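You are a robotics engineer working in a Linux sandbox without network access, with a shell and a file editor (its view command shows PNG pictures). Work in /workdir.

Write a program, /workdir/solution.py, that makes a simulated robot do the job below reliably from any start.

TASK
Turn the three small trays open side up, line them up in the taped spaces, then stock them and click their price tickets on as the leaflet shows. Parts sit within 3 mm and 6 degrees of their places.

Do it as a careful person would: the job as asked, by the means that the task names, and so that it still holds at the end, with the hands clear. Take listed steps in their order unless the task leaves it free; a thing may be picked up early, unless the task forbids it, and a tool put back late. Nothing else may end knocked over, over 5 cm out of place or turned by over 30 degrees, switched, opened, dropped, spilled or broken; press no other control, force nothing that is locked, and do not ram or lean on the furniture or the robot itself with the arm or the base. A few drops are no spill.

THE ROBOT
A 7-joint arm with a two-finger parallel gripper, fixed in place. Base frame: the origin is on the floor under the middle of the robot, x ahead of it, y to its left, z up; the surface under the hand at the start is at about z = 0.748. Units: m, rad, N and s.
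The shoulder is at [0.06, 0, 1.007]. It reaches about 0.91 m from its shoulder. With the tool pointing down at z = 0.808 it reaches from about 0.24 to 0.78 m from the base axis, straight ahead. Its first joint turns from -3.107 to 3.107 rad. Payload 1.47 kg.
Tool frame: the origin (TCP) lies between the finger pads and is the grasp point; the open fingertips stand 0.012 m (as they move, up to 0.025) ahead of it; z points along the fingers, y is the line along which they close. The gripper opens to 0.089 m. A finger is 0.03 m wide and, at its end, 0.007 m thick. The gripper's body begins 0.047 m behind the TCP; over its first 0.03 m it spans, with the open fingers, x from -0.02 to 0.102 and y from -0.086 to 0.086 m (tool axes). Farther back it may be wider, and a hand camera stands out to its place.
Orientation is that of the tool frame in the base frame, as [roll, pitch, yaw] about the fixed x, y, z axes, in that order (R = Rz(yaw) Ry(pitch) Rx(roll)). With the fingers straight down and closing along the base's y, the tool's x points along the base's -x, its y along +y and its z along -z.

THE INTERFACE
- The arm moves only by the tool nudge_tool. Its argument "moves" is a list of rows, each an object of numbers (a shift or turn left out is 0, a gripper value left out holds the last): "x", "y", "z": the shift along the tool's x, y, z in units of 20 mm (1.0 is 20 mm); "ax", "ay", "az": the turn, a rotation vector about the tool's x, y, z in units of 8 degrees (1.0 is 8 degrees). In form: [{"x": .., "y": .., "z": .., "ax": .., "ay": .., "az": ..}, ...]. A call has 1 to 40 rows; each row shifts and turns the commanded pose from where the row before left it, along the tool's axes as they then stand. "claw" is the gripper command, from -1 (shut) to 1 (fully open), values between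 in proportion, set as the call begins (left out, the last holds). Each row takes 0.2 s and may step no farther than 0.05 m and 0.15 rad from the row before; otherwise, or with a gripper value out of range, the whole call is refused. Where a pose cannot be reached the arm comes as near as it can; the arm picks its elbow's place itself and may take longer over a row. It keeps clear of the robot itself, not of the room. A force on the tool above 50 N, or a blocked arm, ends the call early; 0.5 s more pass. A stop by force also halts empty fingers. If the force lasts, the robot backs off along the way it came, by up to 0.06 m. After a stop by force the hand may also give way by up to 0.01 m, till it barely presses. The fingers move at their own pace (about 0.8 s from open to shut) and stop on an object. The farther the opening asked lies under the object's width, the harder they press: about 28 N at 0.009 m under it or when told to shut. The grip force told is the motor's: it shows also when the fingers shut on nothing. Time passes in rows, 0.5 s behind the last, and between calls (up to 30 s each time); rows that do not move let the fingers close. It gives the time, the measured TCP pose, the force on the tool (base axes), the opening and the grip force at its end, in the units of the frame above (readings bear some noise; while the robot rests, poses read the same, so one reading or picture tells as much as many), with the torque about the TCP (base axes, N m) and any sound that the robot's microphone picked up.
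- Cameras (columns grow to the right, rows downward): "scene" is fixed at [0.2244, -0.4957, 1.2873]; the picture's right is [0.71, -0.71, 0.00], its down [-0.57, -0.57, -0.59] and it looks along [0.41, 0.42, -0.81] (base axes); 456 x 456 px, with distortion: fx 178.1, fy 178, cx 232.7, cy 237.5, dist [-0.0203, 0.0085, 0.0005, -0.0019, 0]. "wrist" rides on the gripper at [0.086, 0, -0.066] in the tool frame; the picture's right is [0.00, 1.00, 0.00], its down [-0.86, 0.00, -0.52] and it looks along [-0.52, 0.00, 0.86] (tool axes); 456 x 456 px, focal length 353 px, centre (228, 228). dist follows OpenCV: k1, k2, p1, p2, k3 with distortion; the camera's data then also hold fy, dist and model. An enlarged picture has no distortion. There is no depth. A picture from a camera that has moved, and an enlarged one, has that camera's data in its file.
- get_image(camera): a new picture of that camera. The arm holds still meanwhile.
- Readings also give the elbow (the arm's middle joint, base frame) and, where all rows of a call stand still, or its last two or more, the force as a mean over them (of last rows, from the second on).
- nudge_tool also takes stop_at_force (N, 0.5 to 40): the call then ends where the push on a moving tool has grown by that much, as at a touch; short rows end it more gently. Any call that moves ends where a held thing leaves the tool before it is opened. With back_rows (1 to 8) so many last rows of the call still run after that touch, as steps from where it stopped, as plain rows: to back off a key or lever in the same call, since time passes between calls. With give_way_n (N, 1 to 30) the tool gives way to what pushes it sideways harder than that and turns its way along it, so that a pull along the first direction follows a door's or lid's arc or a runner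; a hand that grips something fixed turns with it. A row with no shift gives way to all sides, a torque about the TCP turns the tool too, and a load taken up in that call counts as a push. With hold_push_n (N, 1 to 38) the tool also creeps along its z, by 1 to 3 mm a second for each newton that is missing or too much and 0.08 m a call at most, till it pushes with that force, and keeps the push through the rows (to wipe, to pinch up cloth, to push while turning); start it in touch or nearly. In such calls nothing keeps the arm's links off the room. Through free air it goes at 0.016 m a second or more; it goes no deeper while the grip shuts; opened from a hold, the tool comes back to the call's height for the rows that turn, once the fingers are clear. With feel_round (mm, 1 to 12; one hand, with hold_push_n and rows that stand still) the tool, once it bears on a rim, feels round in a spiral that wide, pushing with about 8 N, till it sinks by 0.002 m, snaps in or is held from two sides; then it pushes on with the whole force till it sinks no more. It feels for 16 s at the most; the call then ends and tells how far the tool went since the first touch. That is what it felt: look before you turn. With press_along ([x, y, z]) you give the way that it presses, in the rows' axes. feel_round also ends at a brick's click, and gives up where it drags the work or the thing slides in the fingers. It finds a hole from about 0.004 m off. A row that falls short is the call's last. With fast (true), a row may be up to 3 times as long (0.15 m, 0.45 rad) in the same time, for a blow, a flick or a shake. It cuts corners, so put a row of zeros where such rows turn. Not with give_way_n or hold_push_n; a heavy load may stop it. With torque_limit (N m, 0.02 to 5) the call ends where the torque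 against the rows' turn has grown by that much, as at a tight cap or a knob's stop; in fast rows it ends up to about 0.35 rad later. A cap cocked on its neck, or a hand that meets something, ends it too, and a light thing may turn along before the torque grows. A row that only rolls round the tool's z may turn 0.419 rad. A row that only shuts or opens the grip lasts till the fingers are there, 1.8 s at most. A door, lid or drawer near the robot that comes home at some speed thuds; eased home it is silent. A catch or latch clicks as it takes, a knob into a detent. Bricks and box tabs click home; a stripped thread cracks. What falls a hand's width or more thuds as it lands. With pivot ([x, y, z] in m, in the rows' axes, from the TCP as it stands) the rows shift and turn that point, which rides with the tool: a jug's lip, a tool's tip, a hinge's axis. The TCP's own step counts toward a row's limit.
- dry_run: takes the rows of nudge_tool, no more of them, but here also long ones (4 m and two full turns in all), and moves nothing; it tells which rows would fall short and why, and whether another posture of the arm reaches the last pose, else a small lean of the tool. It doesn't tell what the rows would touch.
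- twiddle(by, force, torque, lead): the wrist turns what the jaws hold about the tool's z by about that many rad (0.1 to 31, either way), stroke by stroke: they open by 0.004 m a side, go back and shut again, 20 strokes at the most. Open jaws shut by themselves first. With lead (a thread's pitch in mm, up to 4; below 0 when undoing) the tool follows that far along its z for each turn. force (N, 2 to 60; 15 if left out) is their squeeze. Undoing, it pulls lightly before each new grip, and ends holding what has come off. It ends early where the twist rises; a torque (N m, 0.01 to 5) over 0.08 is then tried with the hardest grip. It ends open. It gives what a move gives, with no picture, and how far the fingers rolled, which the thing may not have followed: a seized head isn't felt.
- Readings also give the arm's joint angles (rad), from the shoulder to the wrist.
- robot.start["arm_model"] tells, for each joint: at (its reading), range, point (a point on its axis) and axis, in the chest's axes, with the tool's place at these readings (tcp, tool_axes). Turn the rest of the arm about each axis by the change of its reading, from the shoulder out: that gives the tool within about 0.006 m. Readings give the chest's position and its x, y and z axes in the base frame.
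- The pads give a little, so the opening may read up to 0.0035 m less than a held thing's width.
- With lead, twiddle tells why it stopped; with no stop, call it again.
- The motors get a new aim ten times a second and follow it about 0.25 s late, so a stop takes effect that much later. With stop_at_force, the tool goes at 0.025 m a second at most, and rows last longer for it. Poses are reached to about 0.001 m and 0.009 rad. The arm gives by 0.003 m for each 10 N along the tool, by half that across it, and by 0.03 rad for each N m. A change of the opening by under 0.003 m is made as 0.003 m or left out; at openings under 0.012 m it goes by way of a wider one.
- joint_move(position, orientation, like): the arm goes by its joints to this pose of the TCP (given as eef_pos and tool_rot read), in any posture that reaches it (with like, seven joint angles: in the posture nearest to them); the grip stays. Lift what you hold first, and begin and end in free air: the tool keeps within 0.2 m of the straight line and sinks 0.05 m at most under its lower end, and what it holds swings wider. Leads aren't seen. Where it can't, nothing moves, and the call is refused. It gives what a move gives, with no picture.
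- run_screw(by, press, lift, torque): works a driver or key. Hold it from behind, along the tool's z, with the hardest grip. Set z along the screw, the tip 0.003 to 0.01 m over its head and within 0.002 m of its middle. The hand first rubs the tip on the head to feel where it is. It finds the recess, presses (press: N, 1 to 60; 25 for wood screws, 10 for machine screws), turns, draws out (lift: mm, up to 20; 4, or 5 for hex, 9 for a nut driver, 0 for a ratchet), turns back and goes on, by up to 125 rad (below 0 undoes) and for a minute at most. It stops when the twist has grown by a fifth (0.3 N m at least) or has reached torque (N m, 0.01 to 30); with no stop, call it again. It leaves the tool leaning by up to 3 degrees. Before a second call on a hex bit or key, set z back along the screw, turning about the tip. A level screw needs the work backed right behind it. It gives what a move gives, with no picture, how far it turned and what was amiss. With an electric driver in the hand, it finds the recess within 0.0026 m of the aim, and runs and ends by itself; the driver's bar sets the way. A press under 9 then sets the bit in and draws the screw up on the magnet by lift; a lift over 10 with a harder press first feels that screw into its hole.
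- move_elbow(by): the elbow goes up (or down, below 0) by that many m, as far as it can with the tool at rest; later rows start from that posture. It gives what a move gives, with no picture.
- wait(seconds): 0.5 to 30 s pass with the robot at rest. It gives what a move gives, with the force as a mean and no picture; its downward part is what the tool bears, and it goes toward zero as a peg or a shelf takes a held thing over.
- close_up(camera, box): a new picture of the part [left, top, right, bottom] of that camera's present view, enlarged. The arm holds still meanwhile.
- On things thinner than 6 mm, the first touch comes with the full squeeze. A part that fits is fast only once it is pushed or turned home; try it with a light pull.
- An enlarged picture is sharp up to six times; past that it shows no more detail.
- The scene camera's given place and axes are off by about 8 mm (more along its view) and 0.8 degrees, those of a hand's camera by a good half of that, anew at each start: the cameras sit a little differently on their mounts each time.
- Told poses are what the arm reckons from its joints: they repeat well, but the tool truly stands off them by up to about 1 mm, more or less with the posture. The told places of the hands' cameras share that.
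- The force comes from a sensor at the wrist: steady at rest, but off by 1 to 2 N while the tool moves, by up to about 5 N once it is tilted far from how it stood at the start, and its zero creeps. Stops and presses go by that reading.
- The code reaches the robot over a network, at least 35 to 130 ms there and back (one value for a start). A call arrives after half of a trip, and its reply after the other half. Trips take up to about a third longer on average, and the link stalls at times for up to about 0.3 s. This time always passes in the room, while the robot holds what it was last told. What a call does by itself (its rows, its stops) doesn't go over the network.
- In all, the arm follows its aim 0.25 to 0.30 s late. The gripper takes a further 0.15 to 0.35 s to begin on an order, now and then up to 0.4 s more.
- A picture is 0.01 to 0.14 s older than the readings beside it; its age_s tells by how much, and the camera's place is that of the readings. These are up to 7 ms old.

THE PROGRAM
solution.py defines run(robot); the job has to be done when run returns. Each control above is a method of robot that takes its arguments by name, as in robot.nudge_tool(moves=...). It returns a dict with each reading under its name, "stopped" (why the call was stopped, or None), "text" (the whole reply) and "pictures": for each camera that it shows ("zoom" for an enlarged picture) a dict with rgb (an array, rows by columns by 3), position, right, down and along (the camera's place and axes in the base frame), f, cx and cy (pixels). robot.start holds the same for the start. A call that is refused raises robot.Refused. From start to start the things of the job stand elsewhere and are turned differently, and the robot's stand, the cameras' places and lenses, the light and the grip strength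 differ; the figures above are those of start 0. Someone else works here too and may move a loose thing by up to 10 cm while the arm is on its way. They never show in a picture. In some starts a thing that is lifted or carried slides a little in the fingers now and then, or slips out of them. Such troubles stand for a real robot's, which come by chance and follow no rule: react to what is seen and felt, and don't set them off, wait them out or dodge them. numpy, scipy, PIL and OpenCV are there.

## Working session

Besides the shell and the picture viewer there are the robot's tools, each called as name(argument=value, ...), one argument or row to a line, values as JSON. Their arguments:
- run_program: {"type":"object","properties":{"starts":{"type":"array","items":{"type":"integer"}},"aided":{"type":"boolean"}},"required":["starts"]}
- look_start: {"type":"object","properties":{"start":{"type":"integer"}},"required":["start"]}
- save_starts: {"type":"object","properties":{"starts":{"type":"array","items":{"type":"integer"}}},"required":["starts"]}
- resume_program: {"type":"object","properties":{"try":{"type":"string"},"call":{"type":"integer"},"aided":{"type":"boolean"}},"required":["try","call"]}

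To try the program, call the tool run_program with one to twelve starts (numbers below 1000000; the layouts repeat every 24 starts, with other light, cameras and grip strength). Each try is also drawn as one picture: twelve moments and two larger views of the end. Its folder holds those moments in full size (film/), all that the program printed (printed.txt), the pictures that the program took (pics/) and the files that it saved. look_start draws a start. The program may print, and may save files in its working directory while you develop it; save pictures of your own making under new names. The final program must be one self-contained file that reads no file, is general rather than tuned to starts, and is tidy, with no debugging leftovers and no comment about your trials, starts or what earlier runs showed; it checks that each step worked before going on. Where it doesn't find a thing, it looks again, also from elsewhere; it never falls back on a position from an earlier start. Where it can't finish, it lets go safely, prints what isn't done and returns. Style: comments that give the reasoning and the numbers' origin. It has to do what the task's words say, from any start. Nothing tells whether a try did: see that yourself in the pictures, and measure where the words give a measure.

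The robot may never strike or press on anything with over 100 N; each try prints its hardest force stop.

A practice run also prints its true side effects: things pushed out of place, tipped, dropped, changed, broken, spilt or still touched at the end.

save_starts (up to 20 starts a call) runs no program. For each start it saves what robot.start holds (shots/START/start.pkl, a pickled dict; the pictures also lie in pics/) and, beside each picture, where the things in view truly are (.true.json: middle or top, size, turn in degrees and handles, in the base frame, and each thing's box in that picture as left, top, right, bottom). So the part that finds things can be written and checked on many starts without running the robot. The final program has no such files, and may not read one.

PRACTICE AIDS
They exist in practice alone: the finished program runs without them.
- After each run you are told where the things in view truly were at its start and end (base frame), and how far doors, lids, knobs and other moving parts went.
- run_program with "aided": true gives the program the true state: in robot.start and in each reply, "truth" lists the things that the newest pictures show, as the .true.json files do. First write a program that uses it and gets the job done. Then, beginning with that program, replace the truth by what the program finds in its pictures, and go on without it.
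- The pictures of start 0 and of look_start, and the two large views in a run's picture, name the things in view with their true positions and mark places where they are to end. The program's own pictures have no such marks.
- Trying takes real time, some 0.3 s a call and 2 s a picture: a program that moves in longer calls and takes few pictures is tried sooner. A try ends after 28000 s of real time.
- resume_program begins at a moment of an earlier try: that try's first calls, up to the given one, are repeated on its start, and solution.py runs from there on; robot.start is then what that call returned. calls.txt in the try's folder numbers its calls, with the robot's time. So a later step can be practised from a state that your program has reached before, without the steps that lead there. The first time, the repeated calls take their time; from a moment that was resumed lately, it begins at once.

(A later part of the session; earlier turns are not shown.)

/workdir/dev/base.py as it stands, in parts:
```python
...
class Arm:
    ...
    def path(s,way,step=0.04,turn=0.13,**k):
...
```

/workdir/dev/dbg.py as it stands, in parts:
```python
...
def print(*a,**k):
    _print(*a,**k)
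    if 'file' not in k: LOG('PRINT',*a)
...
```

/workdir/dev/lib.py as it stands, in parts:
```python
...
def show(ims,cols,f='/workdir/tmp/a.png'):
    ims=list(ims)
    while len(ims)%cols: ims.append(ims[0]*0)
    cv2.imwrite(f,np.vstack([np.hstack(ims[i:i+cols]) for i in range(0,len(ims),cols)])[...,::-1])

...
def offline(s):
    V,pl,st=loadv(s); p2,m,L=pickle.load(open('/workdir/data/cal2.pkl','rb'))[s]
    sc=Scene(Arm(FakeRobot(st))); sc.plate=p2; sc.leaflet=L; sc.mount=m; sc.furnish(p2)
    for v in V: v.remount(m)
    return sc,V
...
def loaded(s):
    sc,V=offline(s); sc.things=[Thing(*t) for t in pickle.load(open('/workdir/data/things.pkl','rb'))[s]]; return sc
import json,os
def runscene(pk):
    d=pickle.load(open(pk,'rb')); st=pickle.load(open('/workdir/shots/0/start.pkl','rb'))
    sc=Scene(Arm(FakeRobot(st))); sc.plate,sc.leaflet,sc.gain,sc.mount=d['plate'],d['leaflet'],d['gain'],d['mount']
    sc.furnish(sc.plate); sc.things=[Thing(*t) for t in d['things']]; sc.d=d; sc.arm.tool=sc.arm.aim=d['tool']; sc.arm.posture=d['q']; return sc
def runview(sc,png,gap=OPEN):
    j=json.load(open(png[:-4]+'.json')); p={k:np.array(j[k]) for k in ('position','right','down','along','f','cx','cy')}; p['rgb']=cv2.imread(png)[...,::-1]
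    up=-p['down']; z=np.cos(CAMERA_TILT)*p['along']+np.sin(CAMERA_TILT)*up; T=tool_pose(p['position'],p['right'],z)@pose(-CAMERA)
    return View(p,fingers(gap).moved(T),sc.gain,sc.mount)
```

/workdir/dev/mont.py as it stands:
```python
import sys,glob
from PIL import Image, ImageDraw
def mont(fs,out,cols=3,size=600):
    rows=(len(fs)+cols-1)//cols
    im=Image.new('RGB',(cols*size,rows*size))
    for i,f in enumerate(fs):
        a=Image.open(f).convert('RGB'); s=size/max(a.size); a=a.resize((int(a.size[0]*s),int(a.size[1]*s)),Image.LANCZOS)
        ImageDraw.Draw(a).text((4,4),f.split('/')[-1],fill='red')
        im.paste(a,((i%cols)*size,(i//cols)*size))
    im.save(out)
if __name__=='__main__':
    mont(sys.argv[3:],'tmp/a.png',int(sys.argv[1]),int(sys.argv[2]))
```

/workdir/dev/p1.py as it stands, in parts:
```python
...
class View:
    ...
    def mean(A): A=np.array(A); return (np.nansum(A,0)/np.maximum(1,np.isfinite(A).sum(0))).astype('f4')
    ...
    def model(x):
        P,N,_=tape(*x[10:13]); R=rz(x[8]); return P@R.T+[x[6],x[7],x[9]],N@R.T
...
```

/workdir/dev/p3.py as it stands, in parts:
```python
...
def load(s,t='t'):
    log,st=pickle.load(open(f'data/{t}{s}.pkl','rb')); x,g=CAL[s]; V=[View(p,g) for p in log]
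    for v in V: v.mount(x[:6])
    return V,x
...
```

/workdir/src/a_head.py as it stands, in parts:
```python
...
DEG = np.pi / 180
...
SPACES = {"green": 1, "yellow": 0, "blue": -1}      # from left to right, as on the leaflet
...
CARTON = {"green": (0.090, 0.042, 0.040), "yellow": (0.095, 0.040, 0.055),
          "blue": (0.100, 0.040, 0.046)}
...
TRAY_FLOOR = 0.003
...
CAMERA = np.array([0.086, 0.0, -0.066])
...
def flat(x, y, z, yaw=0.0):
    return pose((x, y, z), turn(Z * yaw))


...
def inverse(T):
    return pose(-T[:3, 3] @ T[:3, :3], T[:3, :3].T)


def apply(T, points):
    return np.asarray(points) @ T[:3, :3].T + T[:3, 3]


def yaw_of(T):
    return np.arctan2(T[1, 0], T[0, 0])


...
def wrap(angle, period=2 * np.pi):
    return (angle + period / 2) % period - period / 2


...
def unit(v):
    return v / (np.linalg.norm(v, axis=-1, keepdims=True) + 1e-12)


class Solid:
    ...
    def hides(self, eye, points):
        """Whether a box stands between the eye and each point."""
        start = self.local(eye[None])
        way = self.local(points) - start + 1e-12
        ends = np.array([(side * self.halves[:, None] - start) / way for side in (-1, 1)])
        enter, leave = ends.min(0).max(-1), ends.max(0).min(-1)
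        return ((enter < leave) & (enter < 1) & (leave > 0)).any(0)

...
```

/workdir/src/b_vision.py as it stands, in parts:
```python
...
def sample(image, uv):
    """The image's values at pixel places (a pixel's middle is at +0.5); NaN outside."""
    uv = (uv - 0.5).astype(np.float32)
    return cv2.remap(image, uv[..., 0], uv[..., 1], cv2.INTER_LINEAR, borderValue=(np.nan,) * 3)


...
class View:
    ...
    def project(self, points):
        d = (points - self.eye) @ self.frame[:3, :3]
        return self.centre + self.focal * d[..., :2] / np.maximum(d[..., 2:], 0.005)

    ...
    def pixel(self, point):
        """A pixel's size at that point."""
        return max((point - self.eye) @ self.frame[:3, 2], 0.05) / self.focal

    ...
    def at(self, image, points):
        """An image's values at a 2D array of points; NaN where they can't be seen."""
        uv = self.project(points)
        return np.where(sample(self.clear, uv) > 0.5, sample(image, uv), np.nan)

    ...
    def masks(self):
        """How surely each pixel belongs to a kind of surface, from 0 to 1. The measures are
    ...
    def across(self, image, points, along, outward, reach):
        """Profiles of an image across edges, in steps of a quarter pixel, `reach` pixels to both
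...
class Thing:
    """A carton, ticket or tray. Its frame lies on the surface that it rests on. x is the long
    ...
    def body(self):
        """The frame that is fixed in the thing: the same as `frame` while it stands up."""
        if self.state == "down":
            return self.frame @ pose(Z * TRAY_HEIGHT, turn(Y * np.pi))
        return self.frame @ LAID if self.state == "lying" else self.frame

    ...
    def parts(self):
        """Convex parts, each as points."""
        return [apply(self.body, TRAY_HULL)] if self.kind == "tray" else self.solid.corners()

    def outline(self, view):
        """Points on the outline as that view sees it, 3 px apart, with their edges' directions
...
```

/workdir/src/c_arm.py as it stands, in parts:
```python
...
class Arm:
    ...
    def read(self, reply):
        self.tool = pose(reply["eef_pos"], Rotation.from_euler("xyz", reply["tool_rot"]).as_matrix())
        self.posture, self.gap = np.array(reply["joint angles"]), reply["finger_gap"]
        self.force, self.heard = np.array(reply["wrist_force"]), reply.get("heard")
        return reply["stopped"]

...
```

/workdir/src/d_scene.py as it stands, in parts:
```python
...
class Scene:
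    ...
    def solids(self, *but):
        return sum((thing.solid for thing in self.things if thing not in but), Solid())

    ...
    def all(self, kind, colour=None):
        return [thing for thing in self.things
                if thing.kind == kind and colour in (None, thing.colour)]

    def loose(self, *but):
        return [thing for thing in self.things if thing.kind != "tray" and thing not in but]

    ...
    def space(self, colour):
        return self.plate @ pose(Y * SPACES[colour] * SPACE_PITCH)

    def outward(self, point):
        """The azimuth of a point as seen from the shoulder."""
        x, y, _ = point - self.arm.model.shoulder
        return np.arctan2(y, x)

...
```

View /workdir/runs/042_start4/film.png

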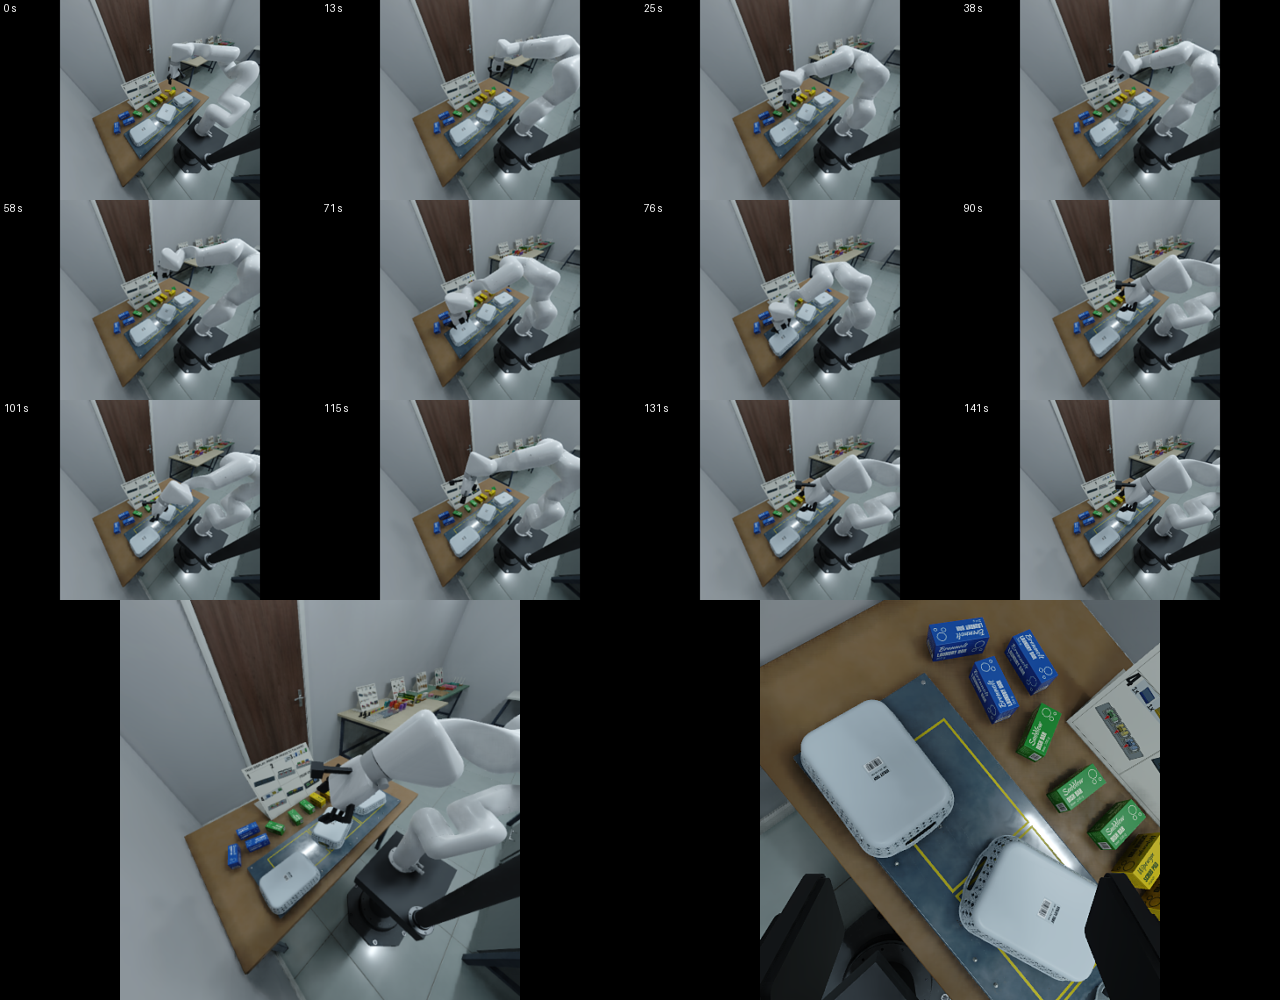

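```bash
cd /workdir; for s in 1 2 3 5 6 7 8 9 10 11 12; do echo "== $s"; grep -E "seen .* down|^Trying" runs/042_start$s/printed.txt | sed -E 's/ t[0-9]+ cpu[0-9]+//; s/seen //; s/ down//; s/ +/ /g' | cut -c1-110 | uniq | head -24 | tr '\n' ';' | cut -c1-900; echo; done
```

```text
== 1
[43] green [-14.1 45.6] -4.51 0.96;[51] green [-28.6 12. ] 0.89 1.0;[54] blue [ -3.4 -56.4] -11.81 0.91;[63] blue [-30.3 -13. ] 0.82 0.9;[65] yellow [3.9 5.9] 18.59 1.0;[73] yellow [-26.7 -1.1] 3.89 0.97;[81] yellow [-29.1 -0.5] 2.27 0.97;[83] yellow [-29.3 -0.8] 2.21 0.95;[103] green [-29.1 12.3] 1.02 0.92;[124] blue [-30.2 -12.9] 0.8 0.93;Trying to stock the blue cartons: stopped in row 5: the held thing left the tool; the commanded pose is now th;Trying to click the green ticket on: the green ticket doesn't find its studs.;Trying to click the green ticket on: the arm fell short.;

== 2
[42] green [ 7.1 49.1] -2.27 1.0;[51] green [-30.4 11.4] 0.79 1.0;[54] blue [ -9.9 -45.8] -15.87 0.9;[62] blue [-30.3 -12. ] 0.4 0.91;[64] yellow [-2.1 8. ] 17.45 0.98;[73] yellow [-28.5 0.2] 3.19 0.97;[81] yellow [-28.5 -0.2] 2.52 0.96;[83] yellow [-28.6 -0. ] 2.59 0.98;[103] green [-30.8 11.7] 1.09 1.0;[124] blue [-29.7 -11.9] 0.4 0.92;Trying to stock the green cartons: the fingers met something at the green carton.;Trying to stock the green cartons: the green carton has slipped.;Trying to stock the blue cartons: stopped in row 4: the held thing left the tool; the commanded pose is now th;Trying to stock the blue cartons: the held thing left the tool; the commanded pose is now the measured one.;Trying to stock the blue cartons: stopped in row 4: the held thing left the tool; the commanded pose is now th;Trying to stock the blue cartons: the blue carton has slipped.;

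== 3
[43] green [ 3.3 41.1] -0.68 1.0;[52] green [-29.7 11.8] 0.41 1.0;[54] blue [-13.5 -44.2] -9.39 0.92;[63] blue [-30.6 -11.2] 1.03 0.97;[65] yellow [15.5 6.4] 7.28 1.0;[74] yellow [-28.5 -0.6] -1.81 0.97;[76] yellow [-28.8 -0.6] -1.82 0.95;[96] green [-29.4 11.5] 0.38 0.99;[117] blue [-30.9 -11.5] 1.02 0.97;Trying to stock the yellow cartons: the fingers missed the yellow carton.;Trying to stock the yellow cartons: the yellow carton isn't where it was.;Trying to click the yellow ticket on: stopped in row 5: the held thing left the tool; the commanded pose is no;

== 5
[43] green [ 4.8 41.6] -1.12 0.97;[52] green [-29.7 10.3] 0.72 0.84;[56] blue [-16. -54.7] -10.88 0.98;[66] blue [-30.1 -14.5] 0.72 0.78;[76] blue [-29.7 -13.8] 0.21 0.83;[78] yellow [ 1.2 15. ] 13.82 0.87;[88] yellow [-59.6 -14.1] 9.34 0.96;[97] yellow [-29.8 -0.6] -1.53 0.88;[99] yellow [-29.6 -0.8] -1.68 0.85;[119] green [-29.7 11. ] 1.02 0.94;[141] blue [-30.3 -14. ] -0.09 0.73;[151] blue [-30.4 -12.6] 0.1 0.74;Trying to stock the yellow cartons: there is no room for the hand.;

== 6
[43] green [ 6.8 53.8] -3.66 1.0;[51] green [-30.3 10.7] 1.06 1.0;[54] blue [ 6. -55.5] -11.0 0.93;[63] blue [-31.4 -10.7] 1.07 0.91;[65] yellow [21. 6.1] 10.09 1.0;[73] yellow [-29.3 0. ] -1.49 0.95;[75] yellow [-29.2 -0.1] -1.51 0.95;[95] green [-30.5 10.8] 1.07 1.0;[116] blue [-31. -10.6] 1.09 0.91;Trying to line up the tray for the green cartons: the fingers met something at the tray's wall.;Trying to click the green ticket on: the arm fell short.;

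== 7
[42] green [-15.4 48.1] -13.61 0.98;[50] green [-29.8 11.7] 0.3 0.99;[52] blue [ 6.1 -55.4] -11.04 0.95;[61] blue [-30.5 -11.4] 1.35 0.99;[63] yellow [ 10.1 -16.9] 15.04 0.96;[71] yellow [-29.3 -1.5] -0.15 0.99;[73] yellow [-29. -1.6] -0.13 0.97;[93] green [-30. 11.3] 0.45 1.0;[114] blue [-30.5 -11.2] 1.39 0.98;Trying to click the green ticket on: stopped in row 5: the held thing left the tool; the commanded pose is now;

== 8
[43] green [-4.9 49.2] -10.3 0.93;[52] green [-28.8 12.4] 0.82 0.94;[55] blue [-15. -56.] -10.27 0.88;[63] blue [-29.5 -11.4] 0.64 0.87;[65] yellow [ -5. -12.5] 20.23 0.97;[73] yellow [-28.6 -1.2] 2.36 0.96;[75] yellow [-28.6 -1.2] 2.38 0.95;[96] green [-28.9 12.6] 0.94 0.94;[118] blue [-30.1 -11.7] 0.66 0.87;Trying to stock the green cartons: the fingers met something at the green carton.;Trying to stock the green cartons: the green carton isn't where it was.;

== 9
[43] green [-10.8 57.9] -7.97 0.98;[52] green [-29.8 11.6] 1.24 0.99;[55] blue [ -7.8 -46. ] -9.28 0.9;[64] blue [-30.3 -12.3] 0.93 0.89;[66] yellow [ 2.4 -2.9] 21.17 0.99;[75] yellow [-27.4 -1.6] 5.12 0.99;[84] yellow [-27.1 -1.4] 4.51 0.99;[93] yellow [-29.8 -1.1] 2.42 0.98;[95] yellow [-29.6 -1.2] 2.44 0.99;[115] green [-29.9 11.7] 1.26 1.0;[136] blue [-30.2 -12.1] 0.95 0.94;Trying to stock the yellow cartons: the fingers met something at the yellow carton.;

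== 10
[42] green [-8.3 46. ] -4.24 1.0;[51] green [-29.4 12. ] 1.05 0.98;[54] blue [ 6.3 -51.8] -8.34 0.94;[63] blue [-29.8 -12.3] 1.48 0.91;[65] yellow [-0.3 -6. ] 18.6 1.0;[73] yellow [-28. -1.] 1.48 0.96;[75] yellow [-28. -1.2] 1.52 0.95;[95] green [-29.6 11.9] 1.08 1.0;[116] blue [-29.7 -12.3] 1.49 0.9;Trying to stock the blue cartons: the held thing left the tool; the commanded pose is now the measured one.;Trying to stock the blue cartons: the fingers met something at the blue carton.;Trying to stock the blue cartons: the blue carton isn't where it was.;

== 11
[43] green [-8.1 40.4] 4.25 1.0;[52] green [-29.8 12.7] -1.28 1.0;[54] blue [ 5.7 -54.8] -11.02 0.93;[63] blue [-31.1 -11.4] 1.59 0.88;[65] yellow [ -7.4 -15. ] 13.17 0.99;[74] yellow [-29.1 -1. ] -0.43 0.94;[76] yellow [-29.3 -1.1] -0.4 0.94;[96] green [-29.7 12.4] -1.26 1.0;[117] blue [-30.7 -11.4] 1.64 0.9;

== 12
[42] green [-8.9 53.1] 2.92 0.93;[51] green [-29. 11.5] -1.32 0.96;[53] blue [ 6.4 -54.4] -11.12 0.9;[62] blue [-29.4 -13.2] 1.46 0.87;[64] yellow [-2.1 -6. ] 15.81 0.92;[73] yellow [-29.1 -0.4] 2.16 0.91;[75] yellow [-29.2 -0.4] 2.21 0.87;[95] green [-28.8 11.6] -1.25 0.97;[116] blue [-29.2 -13.2] 1.42 0.82;
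```

```bash
cd /workdir; grep -A60 -m1 "STEP stock the blue" runs/042_start2/printed.txt | sed -E 's/ cpu[0-9]+//; s/ +/ /g' | cut -c1-210
```

```text
[528 t813] STEP stock the blue cartons
[530 t815] seen blue up [-1. -0.9] -0.07 1.0
[530 t815] stock blue []
[532 t818] MOVE carton blue up -> up cost 0.25 grip 0.0 tilt 0.0 0.0 open 64.0 64.0 rooms 0.09 0.16 from [195.2 236.5 -16. ] to [ -0.5 -238.5 3. ]
[535 t821] hover 0.99 1.0 0.96 [0.6 1.1] -0.2
[538 t828] shut tool [595.4 231.8 789.7] err [ 0.1 -0.8 -0.3] F [ 0.9 0.4 -0.5] gap 40.0
[540 t830] STOPPED nudge_tool stopped in row 4: the held thing left the tool; the commanded pose is now the measured one
Trying to stock the blue cartons: stopped in row 4: the held thing left the tool; the commanded pose is now the measured one.
[543 t839] STEP stock the blue cartons
[546 t843] seen blue up [-0.8 -0.1] 0.05 1.0
[546 t843] stock blue []
[548 t846] MOVE carton blue up -> up cost 0.28 grip 0.0 tilt 0.0 0.0 open 64.0 64.0 rooms 0.11 0.17 from [190.7 328.4 -16. ] to [ -0.4 -238. 3. ]
[551 t850] hover 1.0 1.0 0.96 [ 0. -0.8] -0.09
[554 t857] shut tool [590.8 324.7 790.1] err [-0.1 0.2 0.1] F [ 0.8 0.5 -0.3] gap 40.0
[556 t860] lifted tool [590.5 324.6 874.4] err [-0.4 0.1 -0.6] F [ 0.3 0.3 -3.1] gap 40.0
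[557 t862] STOPPED joint_move the held thing left the tool; the commanded pose is now the measured one
[557 t862] SOUND ['thud']
Trying to stock the blue cartons: the held thing left the tool; the commanded pose is now the measured one.
[559 t867] STEP stock the blue cartons
[562 t870] seen blue up [-1.2 0.3] 0.05 1.0
[562 t870] stock blue []
[564 t873] MOVE carton blue up -> up cost 0.18 grip 0.0 tilt 0.0 0.0 open 64.0 64.0 rooms 0.12 0.06 from [ 152. -155.4 -16. ] to [ -0.6 -237.8 3. ]
[567 t876] hover 0.54 1.0 0.77 [ 0.1 -0.8] -0.66
[570 t883] shut tool [ 552.1 -158.9 790.1] err [-0. 0.3 0.1] F [ 0.2 0.5 -0.8] gap 40.0
[572 t886] lifted tool [ 551.6 -158.8 874.6] err [-0.5 0.4 -0.4] F [ 0.3 0.5 -3.2] gap 40.0
[576 t895] put tool [ 399.6 -241.3 809.9] err [0.1 0.4 0.4] F [ 0.3 0.5 -3.3] gap 40.0
[582 t901] seen blue up [-1.1 -0.1] 0.1 1.0
[582 t901] stock blue [(array([-4.5, 0.7]), 0.5, 1.0)]
[582 t901] MOVE carton blue up -> up cost 0.09 grip 0.0 tilt 0.0 0.0 open 64.0 64.0 rooms 0.07 0.02 from [ -5.1 -237.3 3. ] to [ -0.6 -238. 3. ]
[585 t904] hover 0.94 1.0 0.59 [-0.2 -0.7] -0.2
[588 t911] shut tool [ 395.3 -241.2 809.1] err [ 0.3 -0. 0.1] F [ 0.2 0.6 -0.5] gap 40.0
[589 t912] put tool [ 400.1 -242. 808.9] err [ 0.6 -0.1 -0.6] F [ 0.2 0.4 -0.6] gap 40.0
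[595 t919] seen blue up [-1. -0.2] 0.14 1.0
[595 t919] stock blue [(array([0.2, 0.6]), 0.1, 1.0)]
[597 t923] MOVE carton blue up -> up cost 2.72 grip 0.0 tilt 0.0 0.0 open 64.0 43.6 rooms 0.09 2.63 from [198. 239. -16.] to [ -0.6 -180.1 3. ]
[600 t927] hover 1.0 1.0 0.96 [-0. 0.5] -0.06
[603 t934] shut tool [597.9 234.6 790.1] err [-0.2 -0.6 0.1] F [ 0.3 0.6 -0.6] gap 40.0
[605 t937] lifted tool [597.9 235.2 875.5] err [-0.2 0. 0.5] F [ 0. 0.7 -2.8] gap 40.0
[606 t939] STOPPED joint_move the held thing left the tool; the commanded pose is now the measured one
[606 t939] SOUND ['thud']
Trying to stock the blue cartons: the held thing left the tool; the commanded pose is now the measured one.
[610 t953] STEP stock the blue cartons
[613 t956] seen blue up [-1. -0.1] 0.07 1.0
[613 t956] stock blue [(array([0.3, 0.6]), 0.1, 1.0)]
[616 t961] MOVE carton blue up -> up cost 8.12 grip 5.33 tilt 16.0 0.0 open 64.0 43.6 rooms 0.12 2.67 from [224. 507.5 -16. ] to [ -0.5 -180. 3. ]
[620 t967] hover 0.95 1.0 0.85 [-0.1 -0.2] -0.18
[623 t974] shut tool [620.9 501.3 789.5] err [-0.3 0.2 -0. ] F [ 0.4 0.8 -0.2] gap 45.2
[624 t975] STOPPED nudge_tool stopped in row 4: the held thing left the tool; the commanded pose is now the measured one
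Trying to stock the blue cartons: stopped in row 4: the held thing left the tool; the commanded pose is now the measured one.
[627 t980] STEP stock the blue cartons
[631 t986] seen blue up [-1. -0.8] 0.21 1.0
[631 t986] stock blue [(array([0.3, 0.4]), 0.0, 0.99)]
[636 t993] MOVE carton blue up -> up cost 8.08 grip 5.33 tilt 16.0 0.0 open 64.0 43.6 rooms 0.14 2.6 from [236.8 520.3 -16. ] to [ -0.6 -180.4 3. ]
[640 t999] hover 0.88 1.0 0.89 [0. 0.7] -0.28
[643 t1006] shut tool [633.7 513.3 789.6] err [-0.4 -0.6 0.1] F [ 0.5 0.4 -0.1] gap 44.8
[645 t1009] lifted tool [616.5 498.3 870.7] err [-0.2 0.1 -0.5] F [ 0.6 0.2 -2.8] gap 43.2
Trying to stock the blue cartons: the blue carton has slipped.
[648 t1019] STEP stock the blue cartons
[652 t1024] seen blue up [-1.1 0.1] 0.04 1.0
[652 t1024] stock blue [(array([0.2, 0.7]), 0.1, 0.99)]
[657 t1031] MOVE carton blue up -> up cost 8.15 grip 5.33 tilt 16.0 0.0 open 64.0 43.6 rooms 0.12 2.7 from [221.7 506.3 -16. ] to [ -0.6 -180. 3. ]
```

```bash
cd /workdir; for s in 1 3 7 10; do echo "== $s"; grep -B4 -A1 "STOPPED.*held thing" runs/042_start$s/printed.txt | sed -E 's/ cpu[0-9]+//; s/ +/ /g' | cut -c1-170; done; grep -h MOVE runs/042_start*/printed.txt | grep carton | awk '{print $11,$13}' | sort | uniq -c | sort -k2 -n | tail -30 | tr '\n' ';'
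```

```text
== 1
[435 t662] stock blue [(array([ 0.3, -0.9]), 0.0, 1.0), (array([ 0.5, -0.8]), 0.2, 0.97)]
[437 t666] MOVE carton blue up -> up cost 3.4 grip 0.5 tilt 12.0 12.0 open 64.0 43.6 rooms 0.08 2.82 from [214.2 474.3 -16. ] to [ -0.3 -295.6 3. ]
[440 t670] hover 0.94 1.0 0.94 [0.1 0.6] 0.05
[443 t677] shut tool [611. 468. 789.6] err [0.1 0.1 0.6] F [-0.1 -0.8 0.8] gap 39.9
[445 t679] STOPPED nudge_tool stopped in row 5: the held thing left the tool; the commanded pose is now the measured one
Trying to stock the blue cartons: stopped in row 5: the held thing left the tool; the commanded pose is now the measured one.
== 3
[548 t860] ticket yellow up [0.9583333333333334, 0.326984126984127, 0.3089171974522293] [170.4 -39.3 -16. ] -119.83 [-0.2 -0.2]
[548 t860] MOVE ticket yellow up -> up cost 2.58 grip 0 tilt 0.0 0.0 open 28.0 28.0 rooms 1.11 1.47 from [170.4 -39.3 -16. ] to [-124.3 -0. 0. ]
[551 t864] hover 1.0 1.0 0.98 [-0. -0.4] 0.13
[554 t870] shut tool [621.2 -93. 774.7] err [ 0.9 -0.2 0.9] F [0.2 0.5 1.9] gap 3.9
[556 t873] STOPPED nudge_tool stopped in row 5: the held thing left the tool; the commanded pose is now the measured one
Trying to click the yellow ticket on: stopped in row 5: the held thing left the tool; the commanded pose is now the measured one.
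== 7
[437 t716] ticket green up [0.9963636363636363, 0.32432432432432434, 0.3164983164983165] [170.2 -79. -16. ] -119.42 [-0. 0.1]
[437 t716] MOVE ticket green up -> up cost 2.48 grip 0 tilt 0.0 0.0 open 28.0 28.0 rooms 1.12 1.36 from [170.2 -79. -16. ] to [-124.3 238. 0. ]
[440 t721] hover 0.99 1.0 0.97 [-0.3 0. ] 0.11
[443 t727] shut tool [ 620.2 -183.8 774.2] err [ 0.2 -0.1 -0. ] F [-0.3 -0.2 0.1] gap 4.1
[445 t730] STOPPED nudge_tool stopped in row 5: the held thing left the tool; the commanded pose is now the measured one
Trying to click the green ticket on: stopped in row 5: the held thing left the tool; the commanded pose is now the measured one.
== 10
[313 t508] MOVE carton blue up -> up cost 0.23 grip 0.0 tilt 0.0 0.0 open 64.0 64.0 rooms 0.1 0.13 from [200.5 261.6 -16. ] to [ -0.1 -238.3 3. ]
[316 t512] hover 0.95 1.0 0.94 [-0.5 -0.1] 0.14
[319 t519] shut tool [599.7 207. 790.1] err [-0.2 -0.4 0.1] F [ 0.6 0.6 -0.4] gap 40.0
[321 t523] lifted tool [599.2 207.1 874.5] err [-0.7 -0.3 -0.5] F [ 0.5 0.3 -3.3] gap 40.0
[327 t534] STOPPED joint_move the held thing left the tool; the commanded pose is now the measured one
Trying to stock the blue cartons: the held thing left the tool; the commanded pose is now the measured one.
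      1 5.73 0.0;      1 5.77 0.0;      1 5.79 0.0;      1 5.8 0.0;      1 6.91 2.0;      1 7.23 2.0;      1 7.26 0.0;      1 7.51 4.0;      1 7.77 4.0;      1 7.82 4.0;      1 8.08 5.33;      1 8.12 5.33;      1 8.15 5.33;      3 8.15 4.0;      1 8.21 4.0;      1 8.22 4.0;      1 8.28 4.0;      2 8.32 4.0;      1 8.35 4.0;      1 8.36 4.0;      2 8.38 4.0;      1 8.4 4.0;      6 8.44 4.0;      3 8.45 4.0;      1 8.46 4.0;      1 8.49 4.0;      1 8.57 4.0;      1 8.58 4.0;      1 8.59 4.0;      1 10.17 5.33;
```

```bash
cd /workdir; grep -A16 -m1 "STEP stock the yellow" runs/042_start5/printed.txt | sed -E 's/ cpu[0-9]+//; s/ +/ /g' | cut -c1-170; ls runs/042_start5/n*.jpg | tail -12 | tr '\n' ' '; ls runs/042_start2/n06*.jpg | tr '\n' ' '; ls runs/042_start2/film | tr '\n' ' '
```

```text
[280 t438] STEP stock the yellow cartons
[282 t441] seen yellow up [-0.4 -0.2] -0.44 0.78
[282 t441] stock yellow []
[284 t444] MOVE carton yellow up -> up cost 0.19 grip 0.0 tilt 0.0 0.0 open 53.0 64.0 rooms 0.11 0.08 from [192.5 -49.2 -16. ] to [-0.2 -0.1 3. ]
[287 t447] hover 0.86 1.0 0.83 [ 0.6 -0.2] -0.05
[290 t454] shut tool [ 592.1 -202.3 800.2] err [0.4 0.4 0.6] F [-0.6 0.2 0.1] gap 37.5
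[292 t457] lifted tool [ 591.4 -202.3 884.2] err [-0.3 0.4 -0.4] F [-0.3 0.3 -1. ] gap 37.5
[296 t464] put tool [ 399.1 -153.4 819.6] err [0.1 0.1 0.5] F [-0.5 0.5 -0.9] gap 37.5
[302 t471] seen yellow up [-0.4 1.1] -0.3 0.86
[302 t471] stock yellow [(array([-0. , -0.3]), 1.8, 0.66)]
[304 t475] MOVE carton yellow up -> up cost 2.31 grip 0.0 tilt 0.0 0.0 open 53.0 43.6 rooms 0.1 2.21 from [ 203.5 -125. -16. ] to [-0.1 58.5 3. ]
[307 t478] hover 0.86 1.0 0.84 [-0.7 -0.3] 0.1
[310 t485] shut tool [ 602.7 -278.5 799.6] err [ 0.1 -0. 0. ] F [-0.6 0.3 -0.3] gap 39.2
[312 t488] lifted tool [ 602.8 -278.3 884.6] err [0.2 0.2 0. ] F [-0.4 0.7 -0.7] gap 38.9
[316 t496] put tool [399.3 -94.6 819.5] err [0.1 0.2 0.4] F [-0.5 0.6 -0.4] gap 38.9
[322 t503] seen yellow up [-0.7 0.5] -0.36 0.79
[322 t503] stock yellow [(array([ 0.2, -0.1]), 0.2, 0.99)]
runs/042_start5/n0267.jpg runs/042_start5/n0280.jpg runs/042_start5/n0282.jpg runs/042_start5/n0284.jpg runs/042_start5/n0302.jpg runs/042_start5/n0304.jpg runs/042_start5/n0322.jpg runs/042_start5/n0325.jpg runs/042_start5/n0328.jpg runs/042_start5/n0331.jpg runs/042_start5/n0334.jpg runs/042_start5/n0337.jpg runs/042_start2/n0613.jpg runs/042_start2/n0616.jpg runs/042_start2/n0631.jpg runs/042_start2/n0634.jpg runs/042_start2/n0636.jpg runs/042_start2/n0652.jpg runs/042_start2/n0655.jpg runs/042_start2/n0657.jpg 00_0s.png 01_35s.png 02_88s.png 03_126s.png 04_179s.png 05_249s.png 06_381s.png 07_528s.png 08_651s.png 09_762s.png 10_947s.png 11_1057s.png 
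```

```bash
cd /workdir; python dev/mont.py 2 620 runs/042_start5/n0302.jpg runs/042_start5/n0322.jpg runs/042_start2/n0616.jpg runs/042_start2/n0634.jpg
```

```text
(no output)
```

View /workdir/tmp/a.png

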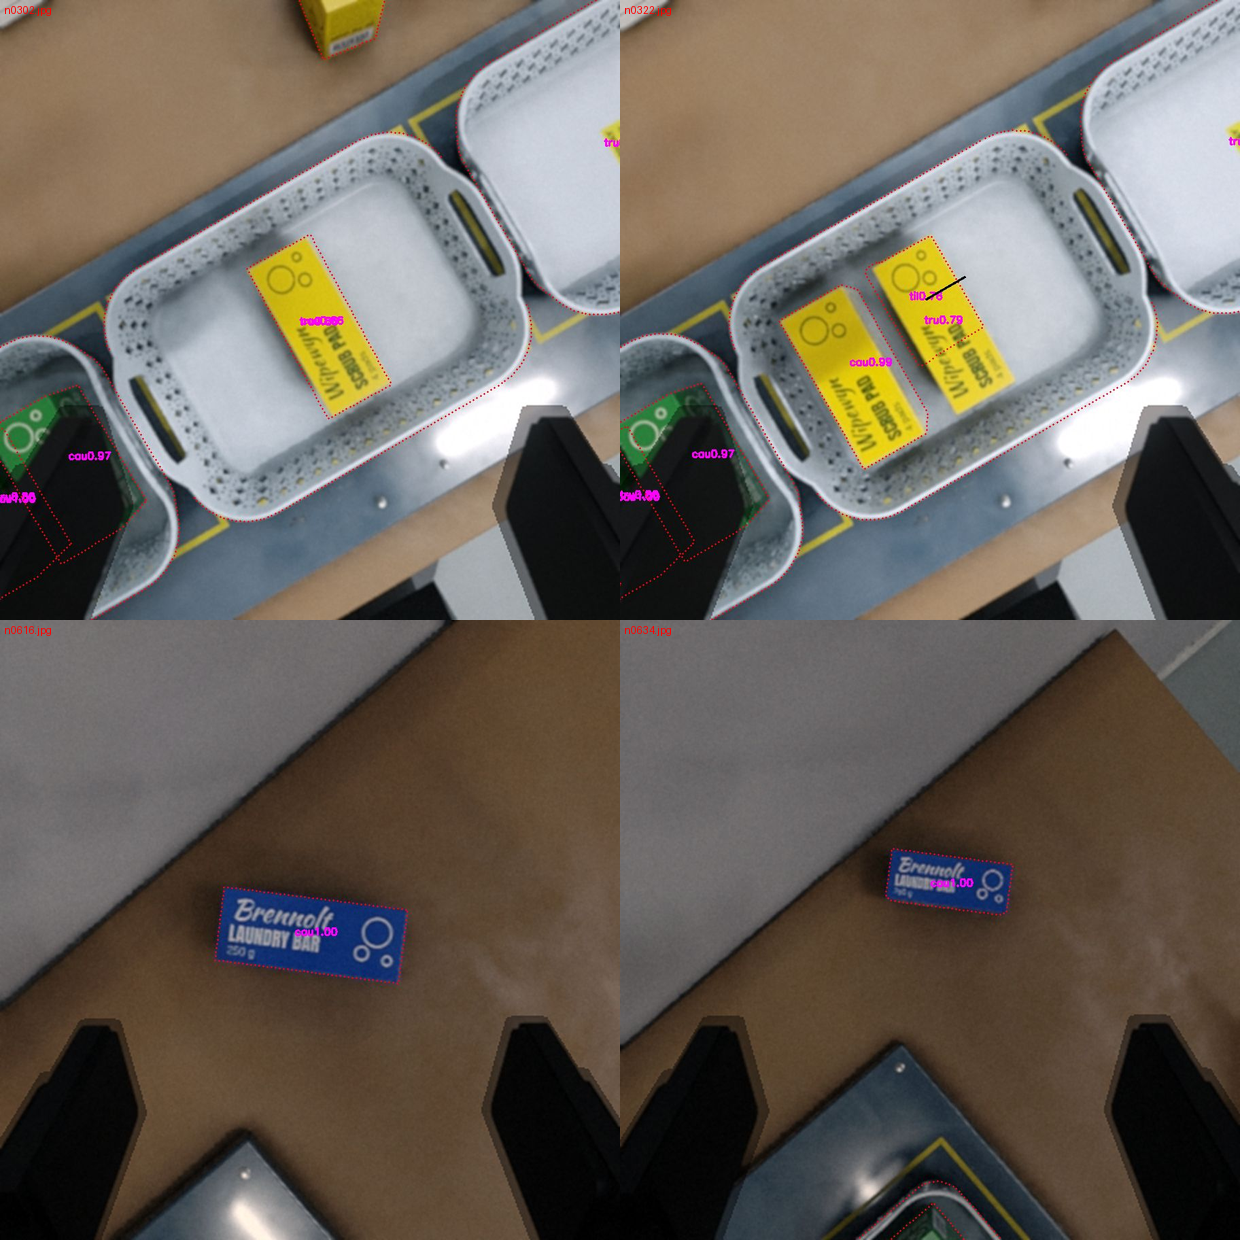

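```bash
cd /workdir; cat > tmp/q.py <<'E'
exec(open('dev/lib.py').read())
# rectified faces of cartons from the slanted views of the offline data
rows=[]
for s in (0,3,7):
    sc=loaded(s); _,V=offline(s)
    for colour in SPACES:
        best={}
        for t in sc.all('carton',colour):
            L,W,H=CARTON[colour]
            for name,c,u,v,n in (('end+',(L/2,0,H/2),Y*W/2,-Z*H/2,X),('end-',(-L/2,0,H/2),-Y*W/2,-Z*H/2,-X)):
                for view in V:
                    d=unit(view.eye-apply(t.body,c))@(t.body[:3,:3]@n); sc_=d/view.pixel(t.place)
                    g=np.linspace(-1,1,110); P=apply(t.body,np.array(c)+g[None,:,None]*u+g[:,None,None]*v)
                    uv=view.project(P)
                    if uv.min()<0 or uv.max()>455 or not np.isfinite(view.at(view.masks['pale'],P)).all() or sc.solids(t).hides(view.eye,P[::10,::10].reshape(-1,3)).any(): continue
                    k=(id(t),name)
                    if d>0.3 and sc_>best.get(k,(0,))[0]: best[k]=(sc_,sample(view.rgb,uv))
        ims=[np.uint8(np.clip(b[1]*1.3,0,255)) for b in best.values()][:4]
        while len(ims)<4: ims.append(np.zeros((110,110,3),'u1'))
        rows+=ims
show(rows,12)
E
python tmp/q.py
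```

```text
(no output)
```

View /workdir/tmp/a.png

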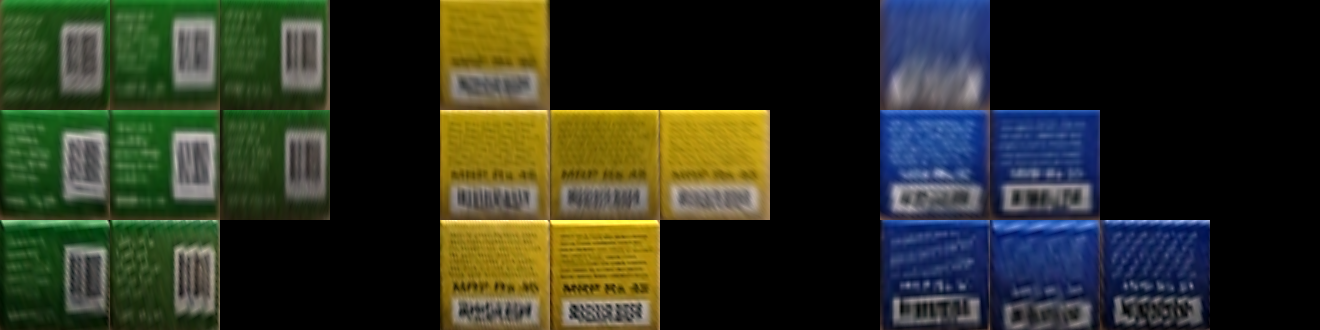

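```bash
cd /workdir; cat > tmp/q.py <<'E'
exec(open('dev/lib.py').read())
T=pickle.load(open('data/things.pkl','rb'))
for s in sorted(T):
    sc=loaded(s); out=[]
    for t in sc.loose():
        d=(t.place-sc.arm.model.shoulder)[:2]; r=np.linalg.norm(d)
        if r>0.735:
            c=np.vstack(t.parts())-sc.arm.model.shoulder
            out.append(f"{t.colour[0]}{t.kind[:2]}{t.state[0]} r{r:.3f} near{np.linalg.norm(c[:,:2],axis=1).min():.3f} a{wrap(yaw_of(t.frame)-sc.outward(t.place),np.pi if t.state=='up' else 2*np.pi)/DEG:.0f} p{np.round(apply(inverse(sc.plate),t.place)[:2],2)}")
    print(s,np.round(sc.plate[:2,3],3),' | '.join(out))
E
python tmp/q.py; cat dev/q8.py
```

```text
0 [ 0.4  -0.11] ycau r0.796 near0.745 a32 p[ 0.3  -0.37] | gtil r0.791 near0.749 a130 p[ 0.19 -0.49]
1 [ 0.4  -0.01] ytil r0.777 near0.734 a-42 p[ 0.35 -0.35]
2 [ 0.4 -0. ] bcau r0.757 near0.738 a-90 p[0.22 0.51] | gcau r0.762 near0.737 a-83 p[0.33 0.36]
3 [ 0.45 -0.05] gtil r0.818 near0.776 a126 p[ 0.36 -0.28] | ytil r0.826 near0.783 a47 p[ 0.29 -0.41]
4 [0.4 0.1] bcau r0.770 near0.734 a-68 p[0.2  0.45] | bcau r0.766 near0.717 a46 p[0.29 0.34]
5 [ 0.4  -0.15] ytil r0.845 near0.803 a-36 p[ 0.24 -0.46] | btil r0.778 near0.752 a0 p[ 0.27 -0.33]
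6 [ 0.4 -0. ] ytil r0.738 near0.698 a-77 p[ 0.23 -0.46]
7 [ 0.45 -0.1 ] btil r0.807 near0.766 a139 p[ 0.26 -0.37] | gtil r0.815 near0.776 a26 p[ 0.19 -0.47]
8 [0.4 0.1] bcau r0.760 near0.707 a14 p[0.2  0.44]
9 [ 0.4 -0.1] bcau r0.738 near0.693 a54 p[0.32 0.44] | ytil r0.807 near0.764 a127 p[ 0.26 -0.43] | btil r0.795 near0.755 a145 p[ 0.32 -0.34]
10 [ 0.4  -0.05] ycau r0.750 near0.710 a-59 p[ 0.28 -0.36] | gtil r0.815 near0.785 a168 p[ 0.25 -0.5 ]
11 [ 0.45 -0.01] bcau r0.760 near0.706 a-30 p[0.22 0.46] | bcau r0.745 near0.699 a-53 p[0.27 0.34] | ytil r0.805 near0.761 a59 p[ 0.22 -0.51]
12 [ 0.45 -0.  ] bcau r0.739 near0.686 a-31 p[0.19 0.46] | ytil r0.783 near0.743 a32 p[ 0.33 -0.31]
13 [ 0.4  -0.01] ycau r0.765 near0.716 a-42 p[ 0.27 -0.45]
14 [ 0.4 -0.1] bcau r0.737 near0.694 a-57 p[0.28 0.5 ] | ycau r0.781 near0.757 a-82 p[ 0.33 -0.29] | gtil r0.736 near0.706 a-6 p[ 0.13 -0.46]
15 [ 0.4  -0.05] ycau r0.749 near0.715 a-70 p[ 0.28 -0.36] | gtil r0.793 near0.754 a78 p[ 0.23 -0.49]
16 [0.4 0.2] bcau r0.872 near0.824 a49 p[0.32 0.37] | bcau r0.767 near0.715 a11 p[0.18 0.37]
17 [ 0.45 -0.06] bcau r0.740 near0.687 a-24 p[0.22 0.47] | ycau r0.764 near0.726 a-64 p[ 0.27 -0.32] | btil r0.787 near0.753 a15 p[ 0.17 -0.5 ]
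18 [ 0.5  -0.06] bcau r0.790 near0.753 a66 p[0.2  0.53] | bcau r0.737 near0.684 a-34 p[0.24 0.34] | btil r0.861 near0.822 a-145 p[ 0.32 -0.35]
19 [ 0.45 -0.1 ] gtil r0.779 near0.739 a-142 p[ 0.25 -0.34] | btil r0.821 near0.778 a53 p[ 0.25 -0.42] | ytil r0.826 near0.784 a36 p[ 0.18 -0.49]
exec(open('dev/lib.py').read())
for s in eval(sys.argv[1]):
    sc=loaded(s); t0=time.time()
    for c in SPACES: sc.renew(sc.all('tray',c)[0],Thing('tray',c,'up',sc.space(c)))
    out=[]
    for c in SPACES:
        loose=sc.all('carton',c)
        for k in (0,1,-1):
            moves=[plan_move(sc,t,carton_grips(t),slot_goals(t,slot(sc,c,k),(0,0.004,-0.004))) for t in loose]
            moves=[m for m in moves if m]
            if not moves: out.append(f'{c[0]}:NONE r={[round(float(np.hypot(t.place[0]-.06,t.place[1])),3) for t in loose]}'); continue
            m=min(moves,key=lambda m:m.cost); loose.remove(m.thing); sc.renew(m.thing,m.goal.thing)
            roll=np.arcsin(abs(m.take.path[-1][2,1]))/DEG
            out.append(f'{c[0]}:{m.grip.cost:.1f}/{m.take.cost:.1f}/{m.put.cost:.1f}'+('w' if m.goal.cost else '')+(f'/R{roll:.0f}' if roll>1 else ''))
    print(s,' '.join(out),round(time.time()-t0,1),flush=True)
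```

```bash
cd /workdir; cat > tmp/pic.py <<'E'
import glob,json
def picof(pk):
    """the wrist picture that belongs to a notice pickle"""
    d=pickle.load(open(pk,'rb')); eye=apply(d['tool'],CAMERA); run=os.path.dirname(pk); n=int(pk[-8:-4])
    c=[(np.linalg.norm(np.array(json.load(open(f))['position'])-eye),f) for f in glob.glob(run+'/pics/*_wrist.json')]
    c=[(abs(int(os.path.basename(f).split('_')[0])-n*1.17),f) for e,f in c if e<min(x[0] for x in c)+2e-4]
    return min(c)[1][:-5]+'.png'
E
cat tmp/pic.py >> dev/lib.py; sed -i 's/^def runscene/\ndef runscene/; s/return View(p,fingers(gap).moved(T),sc.gain,sc.mount)import/return View(p,fingers(gap).moved(T),sc.gain,sc.mount)\nimport/' dev/lib.py
cat > tmp/q.py <<'E'
exec(open('dev/lib.py').read())
pk='runs/042_start5/n0302.pkl'; sc=runscene(pk); f=picof(pk); print(f); v=runview(sc,f)
t=Thing('carton','yellow','up',sc.space('yellow')@flat(-0.0003,0,TRAY_FLOOR))
at,al,out=t.outline(v); vals,pl,no=v.across(v.rgb,at,al,out,6)
loc=apply(inverse(t.frame),at)
for name,m in (('+y',(loc[:,1]>0.019)&(abs(loc[:,0])<.04)),('-y',(loc[:,1]<-0.019)&(abs(loc[:,0])<.04)),('+x',(loc[:,0]>.047)&(abs(loc[:,1])<.015)),('-x',(loc[:,0]<-.047)&(abs(loc[:,1])<.015))):
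    print(name,m.sum(),'z',loc[m,2].mean()); print(vals[m].mean(0)[::4].T.round())
print(v.pixel(t.place+0.055*Z), v.focal, sc.mount, sc.plate[:3,3])
E
python tmp/q.py; ls runs/042_start5/pics | wc -l
```

```text
runs/042_start5/pics/323_wrist.png
+y 35 z 0.05499999999999994
[[205. 205. 204. 205. 205. 205. 205. 205. 205. 205. 205. 205. 205.]
 [211. 210. 210. 210. 210. 211. 211. 211. 211. 211. 211. 211. 211.]
 [221. 221. 221. 221. 221. 222. 222. 222. 222. 222. 222. 222. 221.]]
-y 35 z 0.05499999999999994
[[205. 205. 204. 205. 205. 205. 204. 205. 205. 205. 204. 204. 205.]
 [210. 210. 210. 210. 210. 210. 210. 210. 210. 210. 210. 210. 210.]
 [221. 221. 221. 221. 221. 221. 221. 221. 221. 221. 221. 221. 221.]]
+x 13 z 0.05499999999999994
[[194. 193. 192. 192. 191. 190. 188. 186. 185. 182. 180. 178. 176.]
 [201. 200. 199. 198. 197. 197. 195. 194. 192. 190. 188. 186. 184.]
 [211. 210. 209. 208. 208. 207. 206. 204. 202. 201. 198. 196. 194.]]
-x 13 z 0.05499999999999994
[[197. 196. 195. 194. 193. 192. 191. 188. 179. 164. 151. 145. 141.]
 [203. 202. 202. 201. 200. 198. 197. 195. 188. 173. 161. 155. 151.]
 [213. 213. 212. 211. 210. 209. 208. 205. 198. 184. 172. 167. 163.]]
0.0007541271381917111 352.8 [ 0.   -0.    0.01  0.   -0.01  0.  ] [ 0.4  -0.15  0.76]
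132
```

```bash
cd /workdir; python - <<'E'
s=open('dev/lib.py').read(); i=s.index('def picof')
s=s[:i]+'''def picof(pk):
    """the wrist picture that belongs to a notice pickle"""
    d=pickle.load(open(pk,'rb')); eye=apply(d['tool'],CAMERA); run=os.path.dirname(pk); n=int(pk[-8:-4])
    fs=sorted(glob.glob(run+'/pics/*_wrist.json'),key=lambda f:int(os.path.basename(f).split('_')[0]))[1:]
    ns=[int(l.split()[0]) for l in open(run+'/calls.txt') if 'get_image' in l][-len(fs):]
    c=[(np.linalg.norm(np.array(json.load(open(f))['position'])-eye),f,k) for f,k in zip(fs,ns)]
    c=[(abs(k-n),f) for e,f,k in c if e<min(x[0] for x in c)+1e-3]
    return min(c)[1][:-5]+'.png'
'''
open('dev/lib.py','w').write(s)
E
python tmp/q.py
```

```text
runs/042_start5/pics/345_wrist.png
+y 35 z 0.05499999999999994
[[209. 211. 212. 208. 189. 153. 118. 104. 103. 107. 113. 119. 126.]
 [187. 189. 190. 186. 172. 143. 117. 108. 110. 114. 120. 127. 134.]
 [ 23.  25.  32.  50.  72.  87.  95. 106. 115. 121. 128. 134. 142.]]
-y 35 z 0.05499999999999994
[[217. 217. 216. 215. 210. 198. 187. 182. 181. 181. 182. 183. 185.]
 [195. 195. 195. 196. 196. 191. 187. 186. 186. 187. 188. 189. 190.]
 [ 33.  37.  51.  81. 122. 157. 179. 189. 192. 193. 194. 195. 196.]]
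+x 13 z 0.05499999999999994
[[205. 207. 208. 207. 203. 186. 153. 121. 107. 104. 103. 102. 102.]
 [183. 185. 185. 185. 183. 170. 145. 122. 113. 112. 111. 111. 111.]
 [ 20.  20.  22.  31.  53.  79.  96. 105. 113. 118. 118. 117. 117.]]
-x 13 z 0.05499999999999994
[[223. 224. 223. 222. 215. 196. 169. 151. 141. 126. 110. 101.  97.]
 [201. 201. 201. 200. 197. 184. 165. 154. 146. 132. 117. 108. 104.]
 [ 61.  62.  66.  78. 100. 123. 139. 150. 151. 138. 121. 112. 106.]]
0.0007555855752177903 352.8 [ 0.   -0.    0.01  0.   -0.01  0.  ] [ 0.4  -0.15  0.76]
```

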